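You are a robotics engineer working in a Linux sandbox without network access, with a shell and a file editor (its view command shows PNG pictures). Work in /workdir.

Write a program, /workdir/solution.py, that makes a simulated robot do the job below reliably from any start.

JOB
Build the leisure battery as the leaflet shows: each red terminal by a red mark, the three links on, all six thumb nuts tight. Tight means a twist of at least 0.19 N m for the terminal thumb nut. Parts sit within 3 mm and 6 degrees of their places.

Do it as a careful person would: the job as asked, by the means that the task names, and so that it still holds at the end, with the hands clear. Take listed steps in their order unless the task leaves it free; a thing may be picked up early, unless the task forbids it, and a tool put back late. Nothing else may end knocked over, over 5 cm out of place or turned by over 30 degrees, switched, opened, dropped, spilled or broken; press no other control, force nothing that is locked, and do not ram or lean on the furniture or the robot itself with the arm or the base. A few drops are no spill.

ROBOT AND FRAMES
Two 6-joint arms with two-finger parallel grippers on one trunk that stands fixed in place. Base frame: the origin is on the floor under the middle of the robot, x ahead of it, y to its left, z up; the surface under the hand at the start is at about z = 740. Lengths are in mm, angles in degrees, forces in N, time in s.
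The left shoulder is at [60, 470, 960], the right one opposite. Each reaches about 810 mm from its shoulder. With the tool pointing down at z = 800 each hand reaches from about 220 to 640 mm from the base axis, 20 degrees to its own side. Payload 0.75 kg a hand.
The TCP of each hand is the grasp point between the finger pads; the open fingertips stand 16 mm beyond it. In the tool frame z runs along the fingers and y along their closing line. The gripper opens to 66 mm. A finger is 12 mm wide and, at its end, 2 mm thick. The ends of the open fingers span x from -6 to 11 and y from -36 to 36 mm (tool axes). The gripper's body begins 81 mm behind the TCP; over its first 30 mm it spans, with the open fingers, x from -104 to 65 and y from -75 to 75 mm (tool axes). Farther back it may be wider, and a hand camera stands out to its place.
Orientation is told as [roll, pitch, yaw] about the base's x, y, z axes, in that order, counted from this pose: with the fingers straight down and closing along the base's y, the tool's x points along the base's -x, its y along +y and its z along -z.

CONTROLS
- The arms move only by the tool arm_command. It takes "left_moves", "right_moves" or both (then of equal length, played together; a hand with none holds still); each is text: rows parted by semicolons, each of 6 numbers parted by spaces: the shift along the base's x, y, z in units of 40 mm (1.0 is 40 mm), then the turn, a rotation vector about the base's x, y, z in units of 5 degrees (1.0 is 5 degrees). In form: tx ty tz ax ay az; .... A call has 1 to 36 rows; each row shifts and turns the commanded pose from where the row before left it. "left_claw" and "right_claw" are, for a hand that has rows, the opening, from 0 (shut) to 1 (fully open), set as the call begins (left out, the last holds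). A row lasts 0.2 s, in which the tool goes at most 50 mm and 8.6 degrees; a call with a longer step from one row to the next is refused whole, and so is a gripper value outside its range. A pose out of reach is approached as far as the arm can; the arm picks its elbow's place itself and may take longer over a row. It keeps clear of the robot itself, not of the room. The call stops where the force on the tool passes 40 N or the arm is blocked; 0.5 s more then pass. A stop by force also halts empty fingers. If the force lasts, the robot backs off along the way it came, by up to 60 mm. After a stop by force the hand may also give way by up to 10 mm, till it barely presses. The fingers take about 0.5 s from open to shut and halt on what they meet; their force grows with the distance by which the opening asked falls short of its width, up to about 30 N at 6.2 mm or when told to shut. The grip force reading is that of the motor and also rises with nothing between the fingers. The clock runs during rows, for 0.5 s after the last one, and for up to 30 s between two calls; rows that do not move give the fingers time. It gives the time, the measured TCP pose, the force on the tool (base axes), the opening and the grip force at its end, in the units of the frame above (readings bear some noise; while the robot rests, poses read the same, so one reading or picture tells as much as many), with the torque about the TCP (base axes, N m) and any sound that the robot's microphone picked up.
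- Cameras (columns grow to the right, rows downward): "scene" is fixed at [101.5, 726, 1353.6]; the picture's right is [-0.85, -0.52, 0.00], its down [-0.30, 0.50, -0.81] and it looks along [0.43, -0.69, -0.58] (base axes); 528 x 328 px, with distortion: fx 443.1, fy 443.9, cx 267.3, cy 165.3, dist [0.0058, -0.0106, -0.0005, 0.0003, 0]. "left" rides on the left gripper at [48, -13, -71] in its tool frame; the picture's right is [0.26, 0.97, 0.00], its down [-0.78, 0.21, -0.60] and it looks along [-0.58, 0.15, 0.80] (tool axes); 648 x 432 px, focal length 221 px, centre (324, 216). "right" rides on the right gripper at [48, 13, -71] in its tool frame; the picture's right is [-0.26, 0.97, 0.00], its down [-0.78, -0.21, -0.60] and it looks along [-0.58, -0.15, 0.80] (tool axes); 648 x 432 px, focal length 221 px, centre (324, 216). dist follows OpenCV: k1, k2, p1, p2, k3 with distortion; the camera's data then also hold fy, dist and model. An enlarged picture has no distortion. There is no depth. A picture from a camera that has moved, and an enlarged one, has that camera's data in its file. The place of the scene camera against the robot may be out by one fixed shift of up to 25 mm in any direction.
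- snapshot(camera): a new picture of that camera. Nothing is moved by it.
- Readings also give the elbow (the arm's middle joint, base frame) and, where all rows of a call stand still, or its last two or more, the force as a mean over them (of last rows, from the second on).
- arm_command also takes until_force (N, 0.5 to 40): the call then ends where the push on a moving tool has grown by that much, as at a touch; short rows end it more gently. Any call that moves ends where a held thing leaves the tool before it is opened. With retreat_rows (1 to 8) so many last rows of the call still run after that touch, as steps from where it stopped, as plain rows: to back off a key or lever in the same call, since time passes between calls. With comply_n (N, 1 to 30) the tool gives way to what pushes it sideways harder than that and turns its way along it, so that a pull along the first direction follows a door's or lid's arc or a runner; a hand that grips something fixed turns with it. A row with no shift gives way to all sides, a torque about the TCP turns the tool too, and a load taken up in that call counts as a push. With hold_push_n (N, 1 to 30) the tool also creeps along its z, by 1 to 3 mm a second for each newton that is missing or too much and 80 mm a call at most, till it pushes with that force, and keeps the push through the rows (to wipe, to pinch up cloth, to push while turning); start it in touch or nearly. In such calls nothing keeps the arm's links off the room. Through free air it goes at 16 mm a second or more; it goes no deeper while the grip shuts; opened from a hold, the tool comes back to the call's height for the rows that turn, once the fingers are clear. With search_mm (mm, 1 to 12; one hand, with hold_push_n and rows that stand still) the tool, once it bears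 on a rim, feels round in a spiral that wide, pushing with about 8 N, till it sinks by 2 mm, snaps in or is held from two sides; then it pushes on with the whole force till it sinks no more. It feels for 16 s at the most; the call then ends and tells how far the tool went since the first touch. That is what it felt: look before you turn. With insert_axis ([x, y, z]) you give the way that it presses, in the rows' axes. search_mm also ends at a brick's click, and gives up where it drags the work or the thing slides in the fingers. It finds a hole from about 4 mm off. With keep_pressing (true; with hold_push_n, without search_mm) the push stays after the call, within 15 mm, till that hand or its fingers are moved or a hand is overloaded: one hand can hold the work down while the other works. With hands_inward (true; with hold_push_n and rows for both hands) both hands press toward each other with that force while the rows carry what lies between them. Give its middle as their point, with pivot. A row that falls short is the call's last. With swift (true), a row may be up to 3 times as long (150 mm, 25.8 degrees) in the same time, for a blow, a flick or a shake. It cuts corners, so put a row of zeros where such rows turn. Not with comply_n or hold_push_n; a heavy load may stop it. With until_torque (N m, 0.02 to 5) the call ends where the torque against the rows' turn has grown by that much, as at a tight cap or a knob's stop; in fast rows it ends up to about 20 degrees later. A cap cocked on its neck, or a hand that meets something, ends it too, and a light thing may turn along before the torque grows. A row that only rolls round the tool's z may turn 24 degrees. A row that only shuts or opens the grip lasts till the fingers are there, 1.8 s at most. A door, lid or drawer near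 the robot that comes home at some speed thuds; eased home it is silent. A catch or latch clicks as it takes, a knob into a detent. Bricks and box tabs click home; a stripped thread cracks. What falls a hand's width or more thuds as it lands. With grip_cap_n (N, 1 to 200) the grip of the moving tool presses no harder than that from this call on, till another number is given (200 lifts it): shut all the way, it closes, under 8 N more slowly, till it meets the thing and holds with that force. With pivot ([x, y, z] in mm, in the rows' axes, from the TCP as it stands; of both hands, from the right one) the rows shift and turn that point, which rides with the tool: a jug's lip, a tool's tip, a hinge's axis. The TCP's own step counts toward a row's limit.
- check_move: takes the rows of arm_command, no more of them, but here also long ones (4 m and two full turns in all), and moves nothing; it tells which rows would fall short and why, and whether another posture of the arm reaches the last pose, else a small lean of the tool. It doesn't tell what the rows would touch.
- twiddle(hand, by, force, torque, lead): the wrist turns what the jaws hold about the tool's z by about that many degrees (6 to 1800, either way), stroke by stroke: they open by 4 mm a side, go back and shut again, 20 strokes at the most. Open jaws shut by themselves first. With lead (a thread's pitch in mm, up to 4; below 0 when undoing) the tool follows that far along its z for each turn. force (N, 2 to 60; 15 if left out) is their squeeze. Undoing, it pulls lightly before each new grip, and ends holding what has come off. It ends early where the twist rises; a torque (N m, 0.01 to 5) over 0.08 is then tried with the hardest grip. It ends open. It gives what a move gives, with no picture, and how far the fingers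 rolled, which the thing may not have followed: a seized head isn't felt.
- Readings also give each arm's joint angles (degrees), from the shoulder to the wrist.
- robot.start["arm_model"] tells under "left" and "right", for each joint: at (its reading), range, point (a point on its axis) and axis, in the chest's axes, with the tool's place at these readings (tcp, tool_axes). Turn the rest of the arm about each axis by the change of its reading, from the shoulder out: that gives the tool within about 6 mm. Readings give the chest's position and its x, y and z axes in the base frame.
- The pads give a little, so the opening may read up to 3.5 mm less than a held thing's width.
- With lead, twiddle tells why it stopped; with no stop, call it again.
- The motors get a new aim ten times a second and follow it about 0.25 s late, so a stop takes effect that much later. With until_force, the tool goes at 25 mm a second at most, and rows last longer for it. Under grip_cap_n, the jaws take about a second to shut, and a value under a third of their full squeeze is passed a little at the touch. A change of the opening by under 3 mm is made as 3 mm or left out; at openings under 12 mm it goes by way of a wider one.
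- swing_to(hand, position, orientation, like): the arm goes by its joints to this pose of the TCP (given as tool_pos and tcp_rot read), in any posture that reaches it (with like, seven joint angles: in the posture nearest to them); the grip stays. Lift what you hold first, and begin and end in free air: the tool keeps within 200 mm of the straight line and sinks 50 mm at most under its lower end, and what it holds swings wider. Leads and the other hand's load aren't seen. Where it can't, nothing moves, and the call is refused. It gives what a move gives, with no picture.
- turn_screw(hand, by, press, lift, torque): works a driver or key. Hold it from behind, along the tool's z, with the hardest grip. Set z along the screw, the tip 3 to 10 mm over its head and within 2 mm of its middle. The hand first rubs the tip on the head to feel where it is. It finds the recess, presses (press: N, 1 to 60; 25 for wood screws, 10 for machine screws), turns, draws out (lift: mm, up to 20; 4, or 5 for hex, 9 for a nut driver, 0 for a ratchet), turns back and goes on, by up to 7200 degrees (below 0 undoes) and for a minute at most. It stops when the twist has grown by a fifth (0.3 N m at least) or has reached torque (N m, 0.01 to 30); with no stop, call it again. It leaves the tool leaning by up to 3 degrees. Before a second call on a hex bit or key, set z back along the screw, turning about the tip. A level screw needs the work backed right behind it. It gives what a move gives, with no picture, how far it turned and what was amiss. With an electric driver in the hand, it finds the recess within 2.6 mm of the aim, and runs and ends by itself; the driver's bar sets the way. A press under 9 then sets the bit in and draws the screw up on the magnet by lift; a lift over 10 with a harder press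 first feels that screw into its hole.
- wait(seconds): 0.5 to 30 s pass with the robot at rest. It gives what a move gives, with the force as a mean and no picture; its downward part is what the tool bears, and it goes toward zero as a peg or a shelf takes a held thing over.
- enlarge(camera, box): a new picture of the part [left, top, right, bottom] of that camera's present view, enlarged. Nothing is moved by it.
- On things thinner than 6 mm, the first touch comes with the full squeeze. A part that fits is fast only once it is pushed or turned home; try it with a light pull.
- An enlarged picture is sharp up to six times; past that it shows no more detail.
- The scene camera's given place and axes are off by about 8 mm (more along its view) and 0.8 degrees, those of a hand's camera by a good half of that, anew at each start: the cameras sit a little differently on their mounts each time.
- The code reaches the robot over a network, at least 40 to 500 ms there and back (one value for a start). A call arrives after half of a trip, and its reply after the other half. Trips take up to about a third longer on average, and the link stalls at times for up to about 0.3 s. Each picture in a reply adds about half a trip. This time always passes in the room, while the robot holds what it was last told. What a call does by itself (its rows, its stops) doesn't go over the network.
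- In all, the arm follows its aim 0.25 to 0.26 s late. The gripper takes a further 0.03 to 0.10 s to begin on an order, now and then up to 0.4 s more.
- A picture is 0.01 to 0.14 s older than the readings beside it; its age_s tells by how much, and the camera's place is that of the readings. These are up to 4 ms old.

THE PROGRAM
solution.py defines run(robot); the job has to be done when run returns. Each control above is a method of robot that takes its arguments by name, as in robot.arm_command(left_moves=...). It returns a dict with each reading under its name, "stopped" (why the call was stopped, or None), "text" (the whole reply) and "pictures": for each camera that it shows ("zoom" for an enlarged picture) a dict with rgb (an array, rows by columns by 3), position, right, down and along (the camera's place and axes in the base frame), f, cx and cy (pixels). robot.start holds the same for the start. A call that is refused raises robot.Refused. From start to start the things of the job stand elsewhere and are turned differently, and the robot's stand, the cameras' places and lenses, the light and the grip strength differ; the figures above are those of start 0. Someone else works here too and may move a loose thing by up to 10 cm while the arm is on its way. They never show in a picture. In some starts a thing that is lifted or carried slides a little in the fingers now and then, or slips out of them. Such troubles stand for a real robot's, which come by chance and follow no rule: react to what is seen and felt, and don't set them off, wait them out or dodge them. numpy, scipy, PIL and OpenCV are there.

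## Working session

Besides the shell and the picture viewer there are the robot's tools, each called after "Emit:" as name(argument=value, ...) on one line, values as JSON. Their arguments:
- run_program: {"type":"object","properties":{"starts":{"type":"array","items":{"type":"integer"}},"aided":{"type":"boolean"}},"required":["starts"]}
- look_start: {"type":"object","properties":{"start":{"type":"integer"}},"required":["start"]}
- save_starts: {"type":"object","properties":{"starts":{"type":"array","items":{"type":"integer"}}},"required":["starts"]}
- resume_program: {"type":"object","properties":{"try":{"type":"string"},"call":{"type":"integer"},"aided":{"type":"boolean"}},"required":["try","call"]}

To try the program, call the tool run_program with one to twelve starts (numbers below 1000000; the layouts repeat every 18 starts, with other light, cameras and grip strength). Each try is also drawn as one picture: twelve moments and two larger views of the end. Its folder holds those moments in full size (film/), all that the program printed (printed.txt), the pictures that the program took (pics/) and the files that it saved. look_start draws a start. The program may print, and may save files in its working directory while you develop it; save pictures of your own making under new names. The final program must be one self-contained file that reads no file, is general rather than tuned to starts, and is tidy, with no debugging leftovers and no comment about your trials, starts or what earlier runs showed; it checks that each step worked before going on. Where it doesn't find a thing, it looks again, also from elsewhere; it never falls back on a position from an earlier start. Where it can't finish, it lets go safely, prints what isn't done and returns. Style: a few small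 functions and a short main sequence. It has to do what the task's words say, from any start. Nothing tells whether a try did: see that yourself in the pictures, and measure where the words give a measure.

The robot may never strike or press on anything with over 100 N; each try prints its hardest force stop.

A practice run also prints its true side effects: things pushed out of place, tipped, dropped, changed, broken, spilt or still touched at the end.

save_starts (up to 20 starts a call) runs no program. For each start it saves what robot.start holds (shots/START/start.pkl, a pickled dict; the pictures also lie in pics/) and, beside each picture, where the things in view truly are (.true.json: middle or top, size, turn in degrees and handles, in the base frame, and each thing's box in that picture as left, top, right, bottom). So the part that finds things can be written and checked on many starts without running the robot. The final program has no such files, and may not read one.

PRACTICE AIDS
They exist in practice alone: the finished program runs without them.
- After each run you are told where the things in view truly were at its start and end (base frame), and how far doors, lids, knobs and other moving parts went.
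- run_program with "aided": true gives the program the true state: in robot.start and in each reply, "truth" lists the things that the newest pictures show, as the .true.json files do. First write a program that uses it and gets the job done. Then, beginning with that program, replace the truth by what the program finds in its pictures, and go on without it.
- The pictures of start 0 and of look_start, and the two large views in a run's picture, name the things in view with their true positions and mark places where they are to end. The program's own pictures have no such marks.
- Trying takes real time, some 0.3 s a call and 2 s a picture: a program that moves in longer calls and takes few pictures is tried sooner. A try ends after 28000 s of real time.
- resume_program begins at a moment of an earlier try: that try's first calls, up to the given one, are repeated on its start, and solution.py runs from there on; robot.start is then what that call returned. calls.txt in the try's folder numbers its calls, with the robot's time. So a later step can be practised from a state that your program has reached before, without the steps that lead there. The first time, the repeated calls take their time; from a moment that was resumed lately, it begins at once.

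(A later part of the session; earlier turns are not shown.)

```bash
cd /workdir; cat src/c_vision.py src/d_bench.py
```

```text
# ---------------------------------------------------------------- seeing

class View:
    """A picture of a hand camera, with the joint readings at which it was taken."""

    def __init__(self, arm, picture):
        self.arm, self.joints, self.gap = arm, arm.joints, arm.gap
        self.rgb = cv2.GaussianBlur(np.asarray(picture["rgb"], np.float32) / 255, (0, 0), 0.7)
        self.f, self.centre = picture["f"], np.array([picture["cx"], picture["cy"]]) - 0.5
        self.refresh()

    def follow(self, bias):
        self.tool = self.arm.forward(self.joints + bias)
        self.camera = self.tool @ self.arm.mount
        self.to_camera = inv(self.camera)

    def refresh(self):
        """Takes in the arm's present camera mount and joint bias, and marks what the fingers leave clear."""
        self.follow(self.arm.bias)
        self.clear = np.zeros(self.rgb.shape[:2], np.uint8)
        self.clear[3:-3, 3:-3] = 1
        for s in (1, -1):
            corners = self.pixels(apply(self.tool, (FINGER + (0, self.gap / 2, 0)) * (1, s, 1)))
            cv2.fillConvexPoly(self.clear, cv2.convexHull(np.round(corners).astype(np.int32)), 0)

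    def pixels(self, points):
        p = apply(self.to_camera, points)
        return p[..., :2] / np.maximum(p[..., 2:], 1.0) * self.f + self.centre

    def sample(self, image, pixels):
        flat = np.clip(pixels, -5, 5000).reshape(-1, pixels.shape[-2], 2).astype(np.float32)
        values = cv2.remap(image, flat, None, cv2.INTER_LINEAR)
        return values.reshape(pixels.shape[:-1] + image.shape[2:])

    def hidden(self, points, things):
        """Which points lie behind the blocks of the things, given as (shape, pose)."""
        hit = np.zeros(len(points), bool)
        for shape, pose in things:
            start, eye = apply(inv(pose), points)[:, None], apply(inv(pose), self.camera[:3, 3])
            a = (shape.blocks[:, 0] + 0.05 - start) / (eye - start + 1e-9)
            b = (shape.blocks[:, 1] - 0.05 - start) / (eye - start + 1e-9)
            enter, leave = np.minimum(a, b).max(2), np.maximum(a, b).min(2)
            hit |= ((leave > np.maximum(enter, 0)) & (enter < 1)).any(1)
        return hit

    def outlined(self, edges, poses):
        """Which of the edges are turned so that they show, for one pose or many."""
        rays = inv(poses)[..., None, :3, :] @ self.camera[:, 3] - edges[:, :3]
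        far_side = (rays * edges[:, 6:9]).sum(-1) > 0.02 * np.linalg.norm(rays, axis=-1)
        return (far_side == ((rays * edges[:, 9:12]).sum(-1) > 0)) | ~edges[:, 9:12].any(1)

    def visible(self, shape, pose, others=()):
        points = apply(pose, shape.edges[:, :3])
        seen = (self.sample(self.clear, self.pixels(points)) > 0) & self.outlined(shape.edges, pose)
        return seen & ~self.hidden(points, [(shape, pose), *others]) & ((self.camera[:3, 3] - points) @ pose[:3, 2] > 0)

    def from_above(self, image, height, corner, size, grain=1.0):
        """The picture laid out on a level plane: rows run along x, columns along y."""
        plane = np.array([[0, grain, corner[0]], [grain, 0, corner[1]], [0, 0, height], [0, 0, 1]])
        lens = np.array([[self.f, 0, self.centre[0]], [0, self.f, self.centre[1]], [0, 0, 1]])
        warp = lens @ self.to_camera[:3] @ plane
        laid = cv2.warpPerspective(image, warp, size[::-1], flags=cv2.INTER_LINEAR | cv2.WARP_INVERSE_MAP)
        rows, columns = np.ogrid[:size[0], :size[1]]
        laid[warp[2, 0] * columns + warp[2, 1] * rows + warp[2, 2] < 10] = 0
        return laid


def contrast(change, tints):
    """How strongly a colour change across each edge agrees with what the edge should show."""
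    return np.where(tints.any(-1), (change * tints).sum(-1), np.linalg.norm(change, axis=-1) * 0.6)


def across(edges):
    """The direction that leads from each edge into the thing."""
    way = edges[:, 6:9] - edges[:, 9:12]
    return way / np.linalg.norm(way, axis=1, keepdims=True)


def seek_edges(view, edges, pose, reach):
    """Looks across each edge, reach mm either way. Gives found pixels, normals, offsets and strengths."""
    at, ahead, inside = (view.pixels(apply(pose, edges[:, :3] + d))
                         for d in (0, 0.1 * edges[:, 3:6], 0.1 * across(edges)))
    normal = (ahead - at)[:, ::-1] * (1, -1)
    normal /= np.linalg.norm(normal, axis=1, keepdims=True) + 1e-9
    scale = ((inside - at) * normal).sum(1) * 10
    normal *= np.sign(scale)[:, None]
    step = np.maximum(0.5, reach * abs(scale) / 5)
    ticks = np.arange(-8, 9)
    colours = view.sample(view.rgb, at[:, None] + (normal * step[:, None])[:, None] * ticks[:, None])
    strength = contrast(colours[:, 4:] + colours[:, 3:-1] - colours[:, 1:-3] - colours[:, :-4], edges[:, None, 12:]) / 2
    best = np.argmax((strength * np.exp(-0.5 * (ticks[2:-2] / 5) ** 2))[:, 1:-1], axis=1) + 1
    a, b, c = (strength[np.arange(len(best)), best + k] for k in (-1, 0, 1))
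    offset = (best - 6 + np.clip(0.5 * (a - c) / np.minimum(a - 2 * b + c, -1e-9), -1, 1)) * step
    return at + normal * offset[:, None], normal, offset / step, b


def settle(view, edges, pose, reach, prior):
    """Moves the pose so that the edges lie on those in the picture; prior gives further residuals and slopes."""
    found, normal, _, strength = seek_edges(view, edges, pose, reach)
    for _ in range(4):
        points = apply(pose, edges[:, :3])
        p = apply(view.to_camera, points)
        miss = ((view.pixels(points) - found) * normal).sum(1)
        push = np.c_[normal, -(normal * p[:, :2]).sum(1) / p[:, 2]] * view.f / p[:, 2:] @ view.to_camera[:3, :3]
        slopes = np.c_[push, np.radians(np.cross(points - pose[:3, 3], push))]
        spread = np.maximum(0.4, reach * view.f / p[:, 2] / 3)
        weight = (strength > 0.02) / (1 + (miss / spread) ** 2) / (2 * spread) ** 2
        extra, extra_slopes = prior(pose)
        matrix = slopes.T * weight @ slopes + extra_slopes.T @ extra_slopes + 1e-3 * np.eye(6)
        change = -np.linalg.solve(matrix, slopes.T @ (weight * miss) + extra_slopes.T @ extra)
        pose = frame(pose[:3, 3] + change[:3], turn(change[3:]) @ pose[:3, :3])
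    return pose


def standing(view, guess, lean=2.5, height=8.0):
    """Prior: the thing stands on the same plane as the guess, within what the arm's bias may be off."""
    wrist, axis = apply(view.tool, (0, 0, -HAND)), guess[:3, 2]

    def prior(pose):
        up, lever = pose[:3, 2], wrist - pose[:3, 3]
        tip = np.degrees(np.cross(axis, up))
        slopes = np.zeros((5, 6))
        slopes[:3, 3:] = (np.eye(3) - np.outer(axis, axis)) / lean
        slopes[3] = np.r_[-up, np.radians(np.cross(up, lever))] / height
        slopes[4, 3:] = axis / 15
        rise, yaw = up @ lever - axis @ (wrist - guess[:3, 3]), yaw_of(inv(guess) @ pose)
        return np.r_[tip / lean, rise / height, yaw / 15], slopes
    return prior


def match(view, shape, pose, others=()):
    """The share of the edges in view that the picture bears out, and how many are in view."""
    edges = shape.edges[view.visible(shape, pose, others)]
    if len(edges) < 12:
        return 0.0, len(edges)
    _, _, offset, strength = seek_edges(view, edges, pose, 1.8)
    return min(np.mean((abs(offset) < 1.8) & (strength > 0.03)) / shape.plain, 1.0), len(edges)


def fit(view, shape, pose, prior, reaches=(4, 2.5, 1.5, 0.8), others=()):
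    for reach in reaches:
        edges = shape.edges[view.visible(shape, pose, others)]
        if len(edges) < 12:
            break
        pose = settle(view, edges, pose, reach, prior)
    return pose


def rough_scores(view, edges, poses, width):
    """For many poses at once: how well the colours on both sides of the edges agree with the shape."""
    sides = [view.pixels(np.einsum("nij,kj->nki", poses[:, :3, :3], edges[:, :3] + s * width * across(edges))
                         + poses[:, None, :3, 3]) for s in (1, -1)]
    shown = view.outlined(edges, poses)
    seen = shown & (view.sample(view.clear, sides[0]) > 0) & (view.sample(view.clear, sides[1]) > 0)
    agreement = contrast(view.sample(view.rgb, sides[0]) - view.sample(view.rgb, sides[1]), edges[:, 12:])
    return (np.clip(agreement, -0.1, 0.25) * seen).sum(1) / (seen.sum(1) + 0.2 * shown.sum(1) + 1e-9)


def seeds(view, shape, middle, radius):
    """Places near the middle where the key patch of the shape seems to be, the likeliest first."""
    (_, _, height), tint, size, least = shape.key
    grain = size / 4
    corner = np.asarray(middle) - radius - 4 * size
    cells = (int(2 * (radius + 4 * size) / grain),) * 2
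    laid = view.from_above(view.rgb @ np.float32(TINTS[tint]), TABLE + height, corner, cells, grain)
    seen = view.from_above(view.clear, TABLE + height, corner, cells, grain).astype(np.float32)
    inner, outer = (cv2.GaussianBlur(laid * seen, (0, 0), s) / (cv2.GaussianBlur(seen, (0, 0), s) + 1e-3)
                    for s in (2.5, 6))
    response = (inner - outer) * seen
    peaks = np.argwhere((response == cv2.dilate(response, np.ones((9, 9)))) & (response > least * 0.4))
    places = [corner + p * grain for p in sorted(peaks, key=lambda p: -response[tuple(p)])]
    return [p for p in places if np.linalg.norm(p - middle) < radius][:30]


class Sighting:
    """A shape fitted in a view."""

    def __init__(self, view, shape, pose, others=()):
        self.view, self.shape, self.in_camera = view, shape, view.to_camera @ pose
        self.share, self.count = match(view, shape, pose, others)
        self.score = (self.share - 0.72) * self.count
        self.sure = self.share > 0.75 and self.count > min(view.outlined(shape.edges, pose).sum() / 2, 70)

    @property
    def pose(self):
        return self.view.camera @ self.in_camera

    @property
    def footing(self):
        """Where it stands on the table, going by its bearing alone."""
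        eye, top = self.view.camera[:3, 3], apply(self.pose, self.shape.middle)
        x, y, _ = eye + (top - eye) * (TABLE + self.shape.middle[2] - eye[2]) / (top[2] - eye[2])
        return upright(x, y, yaw_of(self.pose))


def spot(view, shape, middle, radius, others=(), lean=2.5):
    """The things of that shape that stand on the table near the middle, the surest first."""
    key, _, size, least = shape.key
    width, found = float(np.clip(size / 5, 1.5, 4)), []
    nudges = np.array(list(product(range(-shape.nudges, shape.nudges + 1), repeat=2)))[::2] * width * 0.8
    turned = [spin(z=yaw) @ shift(-key[0], -key[1]) for yaw in range(0, shape.turns, 5)]
    tries = np.vstack([shift(*nudge) @ turned for nudge in nudges])
    for seed in seeds(view, shape, middle, radius + np.hypot(*key[:2])):
        poses = upright(*seed) @ tries
        scores = rough_scores(view, shape.edges[::3], poses, width)
        if scores.max() > least:
            guess = poses[np.argmax(scores)]
            reaches = np.array([2.5, 1.6, 1, 0.6, 0.4]) * width
            found.append(Sighting(view, shape, fit(view, shape, guess, standing(view, guess, lean), reaches, others), others))
    return sorted((s for s in found if s.sure), key=lambda s: -s.score)


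def track(view, shape, guess, others=(), lean=2.5, height=8.0):
    """Fits the shape where it should be; if it is not quite there, from a ring of places around that."""
    prior, wide, found = standing(view, guess, lean, height), min(np.ptp(shape.edges[:, 0]) / 8, 8.0), []
    for x, y, reach in [(0, 0, 2.5), *product((0, wide, -wide), (0, wide, -wide), [wide])]:
        pose = fit(view, shape, shift(x, y) @ guess, prior, (reach, 0.6 * reach, 2, 1.2, 0.7), others)
        found.append(Sighting(view, shape, pose, others))
        if found[-1].share > 0.88:
            break
    return max(found, key=lambda s: (s.share - 0.5) * s.count)


def calibrate(arm, views):
    """Finds where the camera sits on the hand from the outline of the fingertips in pictures of one framing."""
    view = views[0]
    kept, view.rgb = view.rgb, np.max([v.rgb for v in views], axis=0)
    view.clear[:] = 1
    edges, start = finger_shape(view.gap).edges, view.tool
    offsets = np.mgrid[-13:14:1.3, -10:11:1.3, -18:19:2.5].reshape(3, -1).T
    poses = np.array([view.camera @ frame(d) @ inv(arm.mount) for d in offsets])
    pose = poses[np.argmax(rough_scores(view, edges, poses, 0.9))]

    def prior(guess):
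        return turn_of(guess[:3, :3] @ start[:3, :3].T) / 0.4, np.c_[np.zeros((3, 3)), np.eye(3) / 0.4]
    for reach in (1.5, 1.0, 0.6, 0.4):
        pose = settle(view, edges, pose, reach, prior)
    if np.mean(abs(seek_edges(view, edges, pose, 0.5)[2]) < 2) < 0.8:
        raise Trouble("the %s camera does not see its fingertips" % arm.side)
    arm.mount, arm.calibrated, view.rgb = inv(pose) @ view.camera, True, kept


def look(arm, points=None):
    """Takes a picture with the arm's camera, enlarged to frame the points if any are given."""
    if points is None:
        return View(arm, arm.robot.snapshot(camera=arm.side)["pictures"][arm.side])
    p = apply(inv(arm.pose @ arm.mount), points)
    pixels = np.clip(p[:, :2] / np.maximum(p[:, 2:], 1) * 221 + (324, 216), 0, (648, 432))
    low, high = pixels.min(0), pixels.max(0)
    half = np.array([3, 2]) * int(np.clip(np.ceil(max((high - low) / (6, 4))), 27, 108))
    middle = np.clip(np.round((low + high) / 2), half, (648, 432) - half).astype(int)
    box = [int(v) for v in (*(middle - half), *(middle + half))]
    return View(arm, arm.robot.enlarge(camera=arm.side, box=box)["pictures"]["zoom"])


def group(sightings, radius):
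    """Sorts sightings into those of one and the same thing, the surest first, one to a view."""
    groups = []
    for s in sorted(sightings, key=lambda s: -s.score):
        at = s.footing
        near = [g for g in groups if g[0][0].shape.kind == s.shape.kind
                and (apart(g[0][1], at) < radius or s.shape.kind == "case")]
        if not near:
            groups.append([(s, at)])
            continue
        nearest = min(near, key=lambda g: apart(g[0][1], at))
        if all(other.view is not s.view for other, _ in nearest):
            nearest.append((s, at))
    return [[s for s, _ in g] for g in groups]


def tune(arms, views, groups):
    """Finds the joint biases with which the things stand level on the table, and in one place from all views."""
    def misses(biases):
        for arm, bias in zip(arms, biases.reshape(-1, 6)):
            arm.bias = arm.usual_bias = bias
        for view in views:
            view.follow(view.arm.bias)
        out = [biases / np.tile([1, 1, 1.5, 2.5, 2.5, 3], len(arms))]
        for sightings in groups:
            places = np.array([s.footing[:2, 3] for s in sightings])
            out.append((places - places.mean(0)).ravel() / 2.5)
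            for s in sightings:
                pose, grain = s.pose, s.in_camera[2, 3] / s.view.f
                doubt = grain * {"case": 1, "cell": 3}.get(s.shape.kind, 12)
                out.append(np.r_[np.degrees(pose[:2, 2]) / (0.4 * doubt), (pose[2, 3] - TABLE) / (2 * doubt)])
        return np.concatenate(out)
    misses(optimize.least_squares(misses, np.concatenate([a.bias for a in arms]), loss="cauchy", max_nfev=15).x)


def level(sighting, height=TABLE):
    """Corrects the arm's joint bias so that the thing seen stands upright at that height."""
    view, doubt = sighting.view, np.diag([0, 0.4, 0.6, 1, 1, 0])

    def miss(bias):
        view.follow(bias)
        return np.r_[sighting.pose[:2, 2] * 500, sighting.pose[2, 3] - height]
    bias = view.arm.usual_bias
    slopes = np.array([miss(bias + row * 0.1) - miss(bias) for row in doubt]).T * 10
    view.arm.bias = bias - doubt @ np.linalg.pinv(slopes) @ miss(bias)
    view.follow(view.arm.bias)


# ---------------------------------------------------------------- what is on the table

GRID, CORNER, CELLS_ACROSS = 4.0, np.array([60.0, -720.0]), (200, 380)
PLATE_EDGE, PLATE_HEIGHT = 178.0, 91.0
WANTED = {"cell": 4, "minus cell": 1, "link cell": 2, "plus cell": 1, "link": 3, "nut": 6}
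LOOKOUTS = (((250, 370, 1060, 0, 3), (250, 130, 1060, 0, 3), (410, 130, 1040, 0, -8), (470, 350, 1060, 0, -8)),
            ((330, 480, 1040, 0, 0), (300, 250, 1000, 150, 0), (260, 60, 1000, 0, 8), (400, 70, 1000, -35, -10),
             (480, 220, 1000, -30, -10), (540, 420, 1020, 0, -10)))


class Thing:
    """A thing of the job; home is where it was last taken from, seat its pose in the case once it is there."""

    def __init__(self, shape, pose):
        self.shape, self.pose, self.home, self.seat = shape, pose, pose, None

    def corners(self, margin=0.0):
        low, high = self.shape.blocks[:, 0].min(0) - margin, self.shape.blocks[:, 1].max(0) + margin
        return apply(self.pose, list(product(*zip(low, high))))


def grid_index(points):
    index = np.round((np.asarray(points)[..., :2] - CORNER) / GRID).astype(int)
    return tuple(np.moveaxis(np.clip(index, 0, np.array(CELLS_ACROSS) - 1), -1, 0))


def fill(image, corners, value):
    return cv2.fillConvexPoly(image, cv2.convexHull(np.round(corners).astype(np.int32)), value)


def covered(points):
    """The part of the map that lies within the outline round the points."""
    return fill(np.zeros(CELLS_ACROSS, np.uint8), (points[:, 1::-1] - CORNER[::-1]) / GRID, 1) > 0


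def wood(view):
    """Where the picture shows the table's wood, and where it is too bright to tell."""
    red, green, blue = np.moveaxis(view.rgb, -1, 0) + 1e-3
    warm = (red > 0.3) & (green > 0.66 * red) & (green < 1.03 * red) & (blue > 0.3 * red)
    usual = np.median(np.append((blue / red)[warm & (blue < 0.72 * red)], 0.6))
    woody = warm & (blue < min(1.3 * usual, 0.84) * red)
    return woody, ~woody & (red > 0.95) & (green > 0.95) & (blue < 0.95)


class Bench:
    """The arms, the things of the job, where the table is bare, and the part of it that is safe to use."""

    def __init__(self, robot):
        self.arms = self.left, self.right = Arm(robot, "left"), Arm(robot, "right")
        self.things, self.case, self.surveys, self.refuted = [], None, 0, []
        self.bare, self.once_bare, self.usable = np.zeros((3, *CELLS_ACROSS), bool)

    def loose(self):
        return [t for t in self.things if t.seat is None and t.shape not in FALLEN]

    def seated(self):
        return [t for t in self.things if t.seat is not None]

    def battery(self, without=None):
        """The case with all that sits in it, as one shape."""
        parts = [(t.shape, frame(t.seat[:3, 3]) if t.shape is NUT else t.seat) for t in self.seated() if t is not without]
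        return joined([(CASE, np.eye(4))] + [p for p in parts if p[0].heavy], [p for p in parts if not p[0].heavy])

    def note(self, thing, pose):
        thing.pose = pose
        for part in self.seated():
            part.pose = self.case.pose @ part.seat

    def park(self, arm, claw=None):
        if arm.pose[2, 3] < 950:
            arm.move(shift(z=960 - arm.pose[2, 3]) @ arm.pose, step=45)
        arm.move(upright(300, 420 * arm.sign, 0, 1070) @ DOWN, step=45, claw=claw)

    def look_round(self, arm, lookouts):
        """Takes a wide and an enlarged picture from each lookout, which lie a little elsewhere at each survey."""
        wide, near = [], []
        aside = shift(15 * np.sin(2 * self.surveys), 25 * np.sin(3.9 * self.surveys))
        for x, y, z, yaw, pitch in lookouts:
            arm.move(aside @ upright(x, y * arm.sign, yaw * arm.sign, z) @ spin(y=pitch) @ DOWN, step=45)
            wide.append(look(arm))
            near.append(look(arm, apply(arm.pose @ arm.mount, [(-160, -215, 221), (160, 0, 221)])))
        self.park(arm)
        if not arm.calibrated:
            calibrate(arm, wide)
        for view in wide + near:
            view.refresh()
        return wide + near

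    def survey(self):
        """Looks the table over with both hands, from further places if something is missing."""
        views, sightings, seated = [], [], [t.shape.kind for t in self.seated()]
        shapes = [s for s in (*CELLS, LINK, NUT, *(FALLEN if self.case else ())) if seated.count(s.kind) < WANTED[s.kind]]
        shapes.append(self.battery())
        for arm in self.arms:
            arm.bias = arm.usual_bias
            self.park(arm, 66)
        for lookouts in LOOKOUTS:
            for view in self.look_round(self.left, lookouts) + self.look_round(self.right, lookouts):
                views.append(view)
                sightings += [s for shape in shapes for s in spot(view, shape, (420, view.camera[1, 3]), 380)]
            for radius in () if self.case else (45, 25, 15):
                tune(self.arms, views, group(sightings, radius))
            things = self.identify(group(sightings, 15))
            if len(things) > WANTED["cell"] + WANTED["link"] + WANTED["nut"]:
                break
        self.surveys += 1
        if not things:
            raise Trouble("the case is not to be seen")
        self.things, self.case = things, things[0]
        self.note(self.case, self.case.pose)
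        self.map_table(views)
        DBG("survey", self.surveys, len(views), *["%s %.0f %.0f %.0f;" % (t.shape.name, *t.pose[:2, 3], yaw_of(t.pose)) for t in self.things if t.seat is None], self.left.bias, self.right.bias, bench=self)  #DBG

    def support(self, sighting, group):
        """How well the sightings of a thing agree with this one; less where a close look has refuted it."""
        shape, pose = sighting.shape, sighting.footing
        votes = sum(s.score for s in group if s.shape is shape and abs(turned_by(pose, s.pose, shape.turns)) < 20)
        return votes / 3 ** sum(s is shape and apart(p, pose) < 15 for s, p in self.refuted)

    def identify(self, groups):
        """The case, what is known to sit in it, and the things that stand or lie outside it."""
        found = [max(((self.support(s, g) * (s.share > 0.8), s.score, s) for s in g), key=lambda f: f[:2]) for g in groups]
        found = [f[2] for f in sorted(found, key=lambda f: (f[2].shape.kind == "case", f[0]), reverse=True)]
        if not found or found[0].shape.kind != "case":
            return []
        things = [Thing(CASE, found[0].footing), *self.seated()]
        taken, solid = covered(things[0].corners()), [(self.battery(), things[0].pose)]
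        for best in found[1:]:
            shape, place = best.shape, grid_index(best.footing[:2, 3])
            kin = [t.shape for t in things if t.shape.kind == shape.kind]
            wanted = len(kin) < WANTED[shape.kind] and kin.count(shape) < WANTED.get(shape.name, 6)
            likely = best.share > 0.8 and abs(best.pose[2, 3] - TABLE) < 30 and not taken[place]
            if shape in FALLEN:
                likely &= self.once_bare[place] and not best.view.hidden(apply(best.footing, [shape.middle]), solid)[0]
            if wanted and likely:
                things.append(Thing(shape, best.footing))
                solid.append((shape, best.footing))
        return things

    def map_table(self, views):
        """Bare is the wood that joins up with the places of the things; usable is what of it lies among them."""
        seen, bare = np.zeros((2, *CELLS_ACROSS), np.float32)
        for view in views:
            woody, glaring = wood(view)
            clear = view.clear * ~glaring
            for thing in self.things:
                fill(clear, view.pixels(thing.corners(5)), 0)
            seen += view.from_above(clear, TABLE, CORNER, CELLS_ACROSS, GRID)
            bare += view.from_above(clear * woody, TABLE, CORNER, CELLS_ACROSS, GRID)
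        distance, nearest = ndimage.distance_transform_edt(seen == 0, return_indices=True)
        places = np.any([covered(t.corners(12)) for t in self.things], axis=0)
        bare = ndimage.binary_closing((bare > 0.55 * seen)[tuple(nearest)] & (distance < 45 / GRID) | places)
        corners = np.vstack([t.corners() for t in self.things])
        among = self.usable | covered(np.array(list(product(*zip(corners.min(0) - 30, corners.max(0) + 30)))))
        bare |= among & ndimage.binary_closing(bare, iterations=4)
        self.bare = ndimage.binary_propagation(places, mask=ndimage.binary_opening(bare, iterations=3) | places)
        self.usable, self.once_bare = among & self.bare, self.once_bare | self.bare

    def terrain(self, without=(), margin=5.0):
        """How high things stand over the table, and which thing that is (-1: none of the job).
        What is not bare table may rise as steeply as the leaflet; the robot's plate and shoulders border it."""
        inside = ndimage.distance_transform_edt(~self.bare) * GRID
        heights, owners = np.where(self.bare, -20, np.minimum(20 + 1.75 * inside, 270)), np.full(CELLS_ACROSS, -1)
        heights[:int((PLATE_EDGE - CORNER[0]) / GRID) + 1] = PLATE_HEIGHT
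        for arm in self.arms:
            heights[covered(arm.shoulder + np.array(circle(0, 0, 0, 92, "any", 12))[:, :3])] = 240
        for number, thing in enumerate(self.things):
            top = thing.corners()[:, 2].max() - TABLE
            place = covered(thing.corners(margin)) & (heights < top) & (thing not in without)
            heights[place], owners[place] = top, number
        return heights, owners
```

```bash
cd /workdir; cat src/e_hands.py src/f_plan.py
```

```text
# ---------------------------------------------------------------- taking and carrying

TILTS = (0, 15, 25, 35)
CARRY_REACH = 520.0


def hand_points(gap):
    """Points on the outside of the fingers, the gripper's body and the camera, in the tool frame."""
    fingers = [(x, s * (gap / 2 + y), z) for z, xs, thick in
               ((16, (-6, 11), 3), (-10, (-11, 14), 14), (-40, (-22, 0, 21), 32), (-70, (-32, 0, 24), 45))
               for x in xs for y in (0, thick) for s in (1, -1)]
    body = product(np.linspace(-104, 65, 10), np.linspace(-75, 75, 9), (-81, -115))
    wrist = product((-50, 0, 50), (-45, 0, 45), (-160, -215))
    return np.array([*fingers, *body, *wrist, *product((35, 62), (-28, 0, 28), [-63])])


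def depths(heights, points):
    """How deep the points lie in what stands on the table (below zero: by how much they clear it)."""
    return heights[grid_index(points)] + TABLE - points[..., 2]


class Grip:
    """A way to hold a thing. pose is the tool's in the thing's frame: the fingertips at the height tips, the pads
    over the place at; clear is how far the hand has to rise for the fingertips to be over the thing's top;
    landing is how the thing is turned as it is put down."""

    def __init__(self, yaw, tilt, tips, width, opening, clear, at=(0, 0), reach=np.inf):
        pose = spin(z=yaw) @ spin(y=-tilt) @ DOWN
        lowest = apply(pose, [(-3, 0, 16), (9, 0, 16)])[:, 2].min()
        self.pose = frame(np.r_[at - apply(pose, (2.5, 0, 11))[:2], tips - lowest], pose[:3, :3])
        self.width, self.opening, self.clear, self.reach, self.landing = width, opening, clear, reach, np.eye(4)
        self.hand, self.awkward = apply(self.pose, hand_points(opening)), abs(tilt) + 0.15 * np.hypot(*at)
        self.missed = []

    def cost(self, arm, pose, heights):
        """How awkward the grip is for that arm on a thing at that pose; infinite where it can't be had."""
        misses = sum(apart(pose, place) < 20 for place in self.missed)
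        if misses > 2 or arm.distance(pose[:3, 3]) > self.reach:
            return np.inf
        tool = pose @ self.pose
        span = max(arm.span(tool), arm.span(shift(z=self.clear + 10) @ tool))
        depth = depths(heights, apply(pose, self.hand)).max() if span < 590 else np.inf
        if depth > 8:
            return np.inf
        return self.awkward + 10 * misses + 8 * max(depth + 6, 0) + max(span - 560, 0) + abs(arm.solve(tool)[5]) / 30


def turning_grips(shape, angle, tips, width, at=0, yaws=(0,)):
    """Grips on a fallen part that raise its +x side by the angle as the hand tilts over from one side to the other."""
    grips = []
    for yaw, (facing, tilt) in product(yaws, ((0, -34), (180, 45))):
        pivot = spin(z=yaw) @ shift(at, 0, 12)
        pose, grip = pivot @ spin(y=-angle) @ inv(pivot), Grip(yaw + facing, tilt, tips, width, width + 16, 24, pivot[:2, 3])
        grip.landing, grip.awkward = shift(z=-apply(pose, shape.edges[:, :3])[:, 2].min()) @ pose, 0
        grips.append(grip)
    return grips


FITTING_GRIPS = {
    "cell": [Grip(yaw, 0, 84.5, 16, 34, 18, reach=CARRY_REACH) for yaw in (90, -90)],
    "link": [Grip(yaw, 0, 2.5, 18, 36, 11) for yaw in (0, 180)],
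    "nut": [Grip(yaw, 0, 13.5, 25, 40, 9) for yaw in range(0, 360, 30)]}
MOVING_GRIPS = {
    "case": [Grip(yaw, tilt, 28, 4.8, 32, 20, (x, y))
             for yaw, tilt, x, y in product((90, -90), TILTS, (-64, -18, 28), (-20, 0, 20))]
    + [Grip(yaw, tilt, 28, 13.5, 40, 20, (x, y)) for yaw, tilt, x, y in product((0, 180), TILTS[:3], BAY_X, (-52, 52))],
    "cell": [Grip(yaw, tilt, 45, 40, 66, 57, (0, y)) for yaw, tilt, y in product((90, -90), TILTS, (-25, 0, 25))],
    "lying cell": [Grip(yaw, tilt, 41, 0, 40, 5) for yaw, tilt in product(range(0, 360, 90), TILTS[:2])],
    "link": [Grip(yaw, tilt, 2, 18, 38, 12) for yaw, tilt in product((0, 180), TILTS)]
    + [Grip(yaw, tilt, 4, 16, 30, 10) for yaw, tilt in product((90, -90), TILTS)],
    "nut": [Grip(yaw, tilt, 9, 25, 44, 14) for yaw, tilt in product(range(0, 360, 30), TILTS)],
    "upturned nut": [Grip(yaw, tilt, 2, 25, 44, 22) for yaw, tilt in product(range(0, 360, 30), TILTS)]}
MOVING_GRIPS["lying nut"] = MOVING_GRIPS["leaning nut"] = [
    Grip(yaw, tilt, 4, 25, 44, 22) for yaw, tilt in product((0, 180), (-20, *TILTS))]
MOVING_GRIPS["upturned link"] = [Grip(yaw, tilt, 4, 18, 38, 12) for yaw, tilt in product((0, 180), TILTS)]
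MOVING_GRIPS["lying link"] = [Grip(yaw, tilt, 3, 16, 36, 18, (11, 0)) for yaw, tilt in ((0, -15), (0, -30), (180, 15), (180, 30))]
TURNING_GRIPS = {
    UPTURNED_LINK: turning_grips(UPTURNED_LINK, 106, 3, 18, 24, (0, 180)), LYING_LINK: turning_grips(LYING_LINK, 79, 2.5, 16, 11),
    UPTURNED_NUT: turning_grips(UPTURNED_NUT, 79, 1.5, 25, 0, range(0, 360, 30)),
    LYING_NUT: turning_grips(LYING_NUT, 79, 3, 25), LEANING_NUT: turning_grips(LEANING_NUT, 66, 4, 25)}
POST = np.array([53.0, 0.0, 19.8])
POST_GRIPS = [Grip(yaw, 0, 15, 16, 21, 27, POST[:2], CARRY_REACH + 20) for yaw in (0, 180)]


def travel(bench, arm, goal, claw=None):
    """Takes the hand to the goal over the top of whatever is in the way, with the other hand out of the way."""
    other = bench.right if arm is bench.left else bench.left
    if min(apart(other.pose, goal), apart(other.pose, arm.pose)) < 340 and other.pose[1, 3] * other.sign < 400:
        bench.park(other)
    points, start = hand_points(max(arm.gap, claw or 0)), arm.pose
    if arm.load:
        points = np.vstack([points, apply(arm.hold, outline(arm.load.shape))])
    heights = bench.terrain([arm.load], 16)[0]
    way = [arm.forward(q + arm.bias) for q in arm.path(arm.joints, goal, 12)]
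    top = max(pose[2, 3] + depths(heights, apply(pose, points)).max() for pose in way) + 20
    top = min(max(top, goal[2, 3], min(start[2, 3], goal[2, 3] + 60)), 1060)
    over = [shift(z=max(top - start[2, 3], 0)) @ start, shift(z=top - goal[2, 3]) @ goal]
    if arm.move(*over, claw=claw) or arm.reach(goal, 4, tries=2):
        raise Trouble("the %s arm was stopped on its way" % arm.side)


def outline(shape):
    """Points round the foot of the shape, about 10 mm apart."""
    corners = Thing(shape, np.eye(4)).corners()[[0, 2, 6, 4]]
    return np.vstack([np.linspace(a, b, int(np.linalg.norm(b - a) / 10) + 2)
                      for a, b in zip(corners, np.roll(corners, 1, 0))])


def locate(bench, arm, thing, least=0.75):
    """Finds the thing in a close picture and levels the arm's bias on it."""
    view = look(arm, thing.corners(22))
    others = [(t.shape, t.pose) for t in bench.things if t is not thing]
    best = track(view, thing.shape, thing.pose, others, 1.5)
    if best.share < 0.8:
        best = (spot(view, thing.shape, thing.pose[:2, 3], 25, others) or [best])[0]
    DBG("locate", best.shape.name, best.share, best.count, (best.pose - thing.pose)[:3, 3], np.degrees(best.pose[:2, 2]), view=view, items=[(best.shape, best.pose)])  #DBG
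    turned = turned_by(thing.pose, best.pose, thing.shape.turns)
    rival = max(match(view, shape, best.pose, others)[0] for shape in CELLS) if thing.shape in CELLS else 0
    if best.share < max(least, rival - 0.03) or best.count < 18 or abs(turned) > 25:
        bench.refuted.append((thing.shape, thing.pose))
        raise Trouble("the %s is not where it was" % thing.shape.name)
    level(best)
    bench.note(thing, upright(*best.footing[:2, 3], yaw_of(thing.pose) + turned))


def approach(bench, arm, thing, grip):
    """Brings the open fingers to their place on the thing, aiming by two close pictures. Tells if they got there."""
    travel(bench, arm, shift(z=grip.clear + 25) @ thing.pose @ grip.pose, claw=grip.opening + 16)
    locate(bench, arm, thing)
    arm.reach(shift(z=grip.clear + 5) @ thing.pose @ grip.pose, 2, tries=2, claw=grip.opening)
    locate(bench, arm, thing, least=0.45 if thing.shape in FALLEN else 0.7)
    goal = thing.pose @ grip.pose
    stopped = arm.reach(goal, 1.2, (0, 0, 12), tries=4, step=10)
    if "robot's body" in arm.reply["text"]:
        stopped = arm.grasp(grip.width + 6) or arm.reach(shift(x=2) @ goal, 1.2, (0, 0, 12), tries=3, step=4)
    return not stopped and abs((inv(goal) @ arm.pose)[2, 3]) < 5


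def take(bench, arm, thing, grip):
    """Closes the fingers on the thing."""
    stopped = not approach(bench, arm, thing, grip) or arm.grasp(0)
    DBG("grasp", thing.shape.name, arm.gap, arm.squeeze, (inv(thing.pose @ grip.pose) @ arm.pose)[:3, 3])  #DBG
    if stopped or not -4 < arm.gap - grip.width < 3:
        grip.missed.append(thing.pose)
        raise Trouble("the fingers missed the %s" % thing.shape.name)
    arm.load, arm.grip, arm.hold, thing.home = thing, grip, inv(arm.pose) @ thing.pose, thing.pose


def pick(bench, arm, thing, grip):
    take(bench, arm, thing, grip)
    arm.move(shift(z=20) @ arm.pose, step=10, weight=float(thing.shape.heavy))


def let_go(arm):
    """Opens the fingers and lifts them clear of what they held."""
    arm.load, arm.weight = None, 0.0
    arm.grasp(arm.grip.opening)
    arm.move(shift(z=arm.grip.clear + 20) @ arm.pose, step=15)


def in_hand(view, arm, others=()):
    """Fits the held thing, which may have slid along the fingers."""
    found = []
    for slide in (0, -6, 5, -12):
        found.append(track(view, arm.load.shape, view.tool @ shift(z=slide) @ arm.hold, others, lean=4, height=4))
        if found[-1].share > 0.8:
            break
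    return max(found, key=lambda s: s.share)


def put(bench, arm, pose):
    """Stands the held thing on the table at that pose."""
    thing = arm.load
    travel(bench, arm, shift(z=20) @ pose @ inv(arm.hold))
    view = look(arm, apply(arm.pose @ arm.hold, 1.5 * outline(thing.shape) + thing.shape.middle))
    held = in_hand(view, arm)
    DBG("put", held.share, held.count, (inv(arm.hold) @ inv(view.tool) @ held.pose)[:3, 3], lean_of(held.pose), view=view, items=[(held.shape, held.pose)])  #DBG
    if held.sure:
        arm.hold = inv(view.tool) @ held.pose
    arm.move(shift(z=5) @ pose @ inv(arm.hold), step=8)
    arm.move(shift(z=-4) @ pose @ inv(arm.hold), step=4, weight=0.0)
    bench.note(thing, pose)
    let_go(arm)


def shove(bench, arm, thing, grip, way):
    """Slides a thing that is too wide for the fingers by pressing on its top."""
    approach(bench, arm, thing, grip)
    beyond = way * (1 + 10 / np.linalg.norm(way))
    arm.play([STILL] * 3 + arm.rows([shift(*beyond) @ arm.pose], 4), hold_push_n=12)
    arm.move(shift(z=30) @ arm.pose)


def drag(bench, arm, thing, grip, way):
    """Slides the thing over the table by that way."""
    goal = shift(*way) @ thing.pose
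    take(bench, arm, thing, grip)
    for _ in range(4):
        arm.move(goal @ inv(arm.hold), step=8)
        DBG("drag", (arm.pose @ arm.hold - goal)[:3, 3], arm.gap, np.array(arm.reply[arm.side + "_contact_force"]))  #DBG
        if apart(arm.pose @ arm.hold, goal) < 8:
            break
    reached = arm.pose @ arm.hold
    bench.note(thing, upright(*reached[:2, 3], yaw_of(reached)))
    let_go(arm)
    locate(bench, arm, thing)


# ---------------------------------------------------------------- making room and bringing things within reach

HANDOVER = np.array([340.0, -10.0])


def ranked_grips(arms, grips, pose, heights):
    """The arms and grips that can take a thing at that pose, as (cost, arm, grip), the handiest first."""
    options = [(grip.cost(arm, pose, heights), arm, grip) for arm in arms for grip in grips]
    return sorted((o for o in options if o[0] < np.inf), key=lambda o: o[0])


def too_far(bench, thing, pose, limit=CARRY_REACH):
    """Whether the left arm could not bear a cell at the thing's place, or over one of its bays."""
    places = [(x, 0, 0) for x in BAY_X] if thing is bench.case else [(0, 0, 0)]
    return thing.shape.heavy and bench.left.distance(apply(pose, places)).max() > limit


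def free_places(bench, thing, reserved):
    """Poses on the usable table where the thing has room all round, the nearest first."""
    turns = range(0, 360, 45) if thing.shape in FALLEN else [0] if thing.shape is NUT else (0, 30, -30, 60, -60, 90)
    free = bench.usable & ~reserved & (bench.terrain([thing], 10)[0] < 0)
    room, edge = ndimage.distance_transform_edt(free) * GRID, outline(thing.shape)
    places = CORNER + np.argwhere(room[::3, ::3] > 10 + abs(edge[:, :2]).max(0).min()) * 3 * GRID
    for place in sorted(places, key=lambda p: np.linalg.norm(p - thing.pose[:2, 3])):
        for turned in turns:
            pose = upright(*place, yaw_of(thing.pose) + turned)
            if room[grid_index(apply(pose, edge))].min() > 10 and not too_far(bench, thing, pose, CARRY_REACH - 12):
                yield pose


def plan_carry(bench, thing, reserved=np.False_, grips=None, then=()):
    """The arm, grip and free place with which to set the thing aside, or where the left arm has one of the grips in then."""
    heights = bench.terrain([thing], 12)[0]
    grips = grips or (FITTING_GRIPS.get(thing.shape.kind, ()) if thing.shape.heavy else MOVING_GRIPS[thing.shape.name])
    options = ranked_grips(bench.arms, grips, thing.pose, bench.terrain([thing])[0])[:10]
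    least, best = np.inf, None
    for pose in free_places(bench, thing, reserved) if options else ():
        total, reach = apart(pose, thing.pose) / 30, bench.left.distance(pose[:3, 3])
        if total + options[0][0] + 8 > least:
            break
        if then and reach > 640:
            continue
        cost, arm, grip = min(((c + g.cost(a, pose @ g.landing, heights), a, g) for c, a, g in options), key=lambda o: o[0])
        if then and total + cost < least:
            total += min(reach / 5, *(g.cost(bench.left, pose, heights) for g in then))
        if total + cost < least:
            least, best = total + cost, (arm, thing, grip, pose @ grip.landing)
    return best


def carry(bench, arm, thing, grip, pose):
    DBG("carry", thing.shape.name, arm.side, grip.awkward, thing.pose[:2, 3], pose[:2, 3])  #DBG
    pick(bench, arm, thing, grip)
    put(bench, arm, pose)


def plan_clearing(bench, blockers, swept):
    """How to carry each of the things out of the swept area, or None if they don't all find a place."""
    plans, poses = [], [thing.pose for thing in blockers]
    for thing in blockers:
        plans.append(plan_carry(bench, thing, ndimage.binary_dilation(swept, iterations=3)))
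        thing.pose = plans[-1][3] if plans[-1] else thing.pose
    for thing, pose in zip(blockers, poses):
        thing.pose = pose
    return plans if all(plans) else None


def slides(bench, thing, suits):
    """Straight slides that bring the thing to a pose that suits, as (cost, things in the way, area swept, slide)."""
    heights, owners = bench.terrain([thing], 15)
    edge, start = apply(thing.pose, outline(thing.shape)), covered(thing.corners(18))
    grips = MOVING_GRIPS.get(thing.shape.name) or MOVING_GRIPS[thing.shape.kind]
    options = ranked_grips(bench.arms, grips, thing.pose, bench.terrain([thing])[0])
    for way in np.mgrid[-306:150:12.0, -150:360:12.0, 0:1].reshape(3, -1).T:
        goal = shift(*way) @ thing.pose
        if not bench.usable[grid_index(edge + way)].all() or not suits(bench, thing, goal, heights):
            continue
        for cost, arm, grip in [o for o in options[:8] if o[1].span(shift(z=o[2].clear) @ goal @ o[2].pose) < 580][:3]:
            steps = np.linspace(0 * way, way, int(np.linalg.norm(way) / 14) + 2)[1:, None]
            points = np.vstack([edge, apply(thing.pose, grip.hand)]) + steps
            met = points[(depths(heights, points) > -5) & ~start[grid_index(points)]]
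            blockers = [bench.things[k] if k >= 0 else None for k in np.unique(owners[grid_index(met)])]
            if all(t in bench.loose() and t is not bench.case and not too_far(bench, t, t.pose) for t in blockers):
                crowding = max(130 - np.linalg.norm((edge + way)[:, :2] - HANDOVER, axis=1).min(), 0)
                cost += np.linalg.norm(way) / 2 + 100 * len(blockers) + (crowding if thing is bench.case else 0)
                yield cost, blockers, covered(points[points[..., 2] < TABLE + 110]), (arm, thing, grip, way)


def clear_a_way(bench, things, suits):
    """Picks the best slide for one of the things and carries off what is in its way. Gives that slide."""
    ways = sorted((way for thing in things for way in slides(bench, thing, suits)), key=lambda way: way[0])
    for _, blockers, swept, slide in ways[:600:3]:
        clearing = plan_clearing(bench, blockers, swept)
        if clearing is not None:
            DBG("gather", slide[1].shape.name, slide[0].side, slide[2].awkward, slide[2].width, slide[3][:2], len(clearing))  #DBG
            for plan in clearing:
                carry(bench, *plan)
            return slide
    raise Trouble("there is no way to slide the %s" % things[0].shape.name)


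def within_reach(bench, thing, pose, _):
    return too_far(bench, thing, pose, CARRY_REACH - 110) and not too_far(bench, thing, pose, CARRY_REACH - 18)


def gather(bench):
    """Hands over or slides the case and the cells that stand too far from the left arm."""
    for _ in range(10):
        far = [t for t in bench.loose() if too_far(bench, t, t.pose)]
        if not far:
            return
        plan = next(filter(None, (plan_carry(bench, thing) for thing in far)), None)
        if plan:
            carry(bench, *plan)
        else:
            drag(bench, *clear_a_way(bench, far, within_reach))
    raise Trouble("the case or a cell stays out of reach")


def stand_up(bench, arm, cell, grip):
    """Raises a lying cell by its post, held so lightly that it swivels, and tips it onto its foot."""
    take(bench, arm, cell, grip)
    arm.grasp(arm.gap - 2.4)
    start = inv(cell.pose) @ arm.pose
    arc = [(3 + 93 * np.cos(a), 0, 93 * np.sin(a)) for a in np.radians([58, 70, 82, 93, 103])]
    arm.move(*(cell.pose @ shift(*(place - POST)) @ start for place in arc), step=6, weight=0.5)
    DBG("raised", arm.gap, arm.squeeze, (inv(cell.pose) @ arm.pose)[:3, 3], np.array(arm.reply[arm.side + "_contact_force"]))  #DBG
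    arm.move(cell.pose @ shift(*(arc[-1] - POST)) @ shift(z=-3) @ start, step=3, weight=0.0)
    let_go(arm)


def post_grips(bench, _, pose, heights):
    return ranked_grips(bench.arms, POST_GRIPS, pose, heights)


def raise_cell(bench, cell):
    """Stands a fallen cell up, or first shoves it to where its post can be gripped."""
    options = post_grips(bench, cell, cell.pose, bench.terrain([cell], 0)[0])
    if options:
        stand_up(bench, options[0][1], cell, options[0][2])
    else:
        shove(bench, *clear_a_way(bench, [cell], post_grips))


def turn_over(bench, part):
    """Gives a fallen part a quarter turn towards upright, or first takes it to where the hand has room for that."""
    grips = TURNING_GRIPS[part.shape]
    plan = plan_carry(bench, part, grips=grips) or plan_carry(bench, part, then=grips)
    if not plan:
        raise Trouble("no hand gets at the %s" % part.shape.name)
    carry(bench, *plan)


def set_right(bench, shape):
    """Sets fallen cells on their feet again, and small parts once no upright one is left."""
    for _ in range(8):
        fallen = [t for t in bench.things if t.shape in FALLEN and t.shape.kind == shape.kind]
        if not fallen or not shape.heavy and any(t.shape is shape for t in bench.loose()):
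            return
        (raise_cell if shape.heavy else turn_over)(bench, fallen[0])
        bench.survey()


def fetch(bench, shape, seat):
    """Has the left hand pick up a part of that shape. Gives the seat, turned as suits the wrist."""
    arm = bench.left
    seats = [seat @ spin(z=turned) for turned in range(0, 360, max(shape.turns, 10))]
    for _ in range(3):
        parts, options = [t for t in bench.loose() if t.shape is shape], []
        if not parts:
            raise Trouble("no loose %s is to be seen" % shape.name)
        for part in parts:
            for cost, _, grip in ranked_grips([arm], FITTING_GRIPS[shape.kind], part.pose, bench.terrain([part])[0]):
                for tool, turned in ((bench.case.pose @ s @ grip.pose, s) for s in seats):
                    if arm.span(tool) < 590 and cost < 60:
                        roll = arm.solve(tool)[5]
                        options.append((cost + abs(roll + 160 if shape is NUT else roll) / 20, part, grip, turned))
        if options:
            cost, part, grip, turned = min(options, key=lambda option: option[0])
            DBG("fetch", part.shape.name, cost, part.pose[:2, 3])  #DBG
            pick(bench, arm, part, grip)
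            return turned
        plans = (plan_carry(bench, t, then=FITTING_GRIPS[shape.kind])
                 for t in sorted(parts, key=lambda t: arm.distance(t.pose[:3, 3])))
        plan = next(filter(None, plans), None)
        if plan:
            carry(bench, *plan)
    raise Trouble("the left hand gets no hold on a %s" % shape.name)
```

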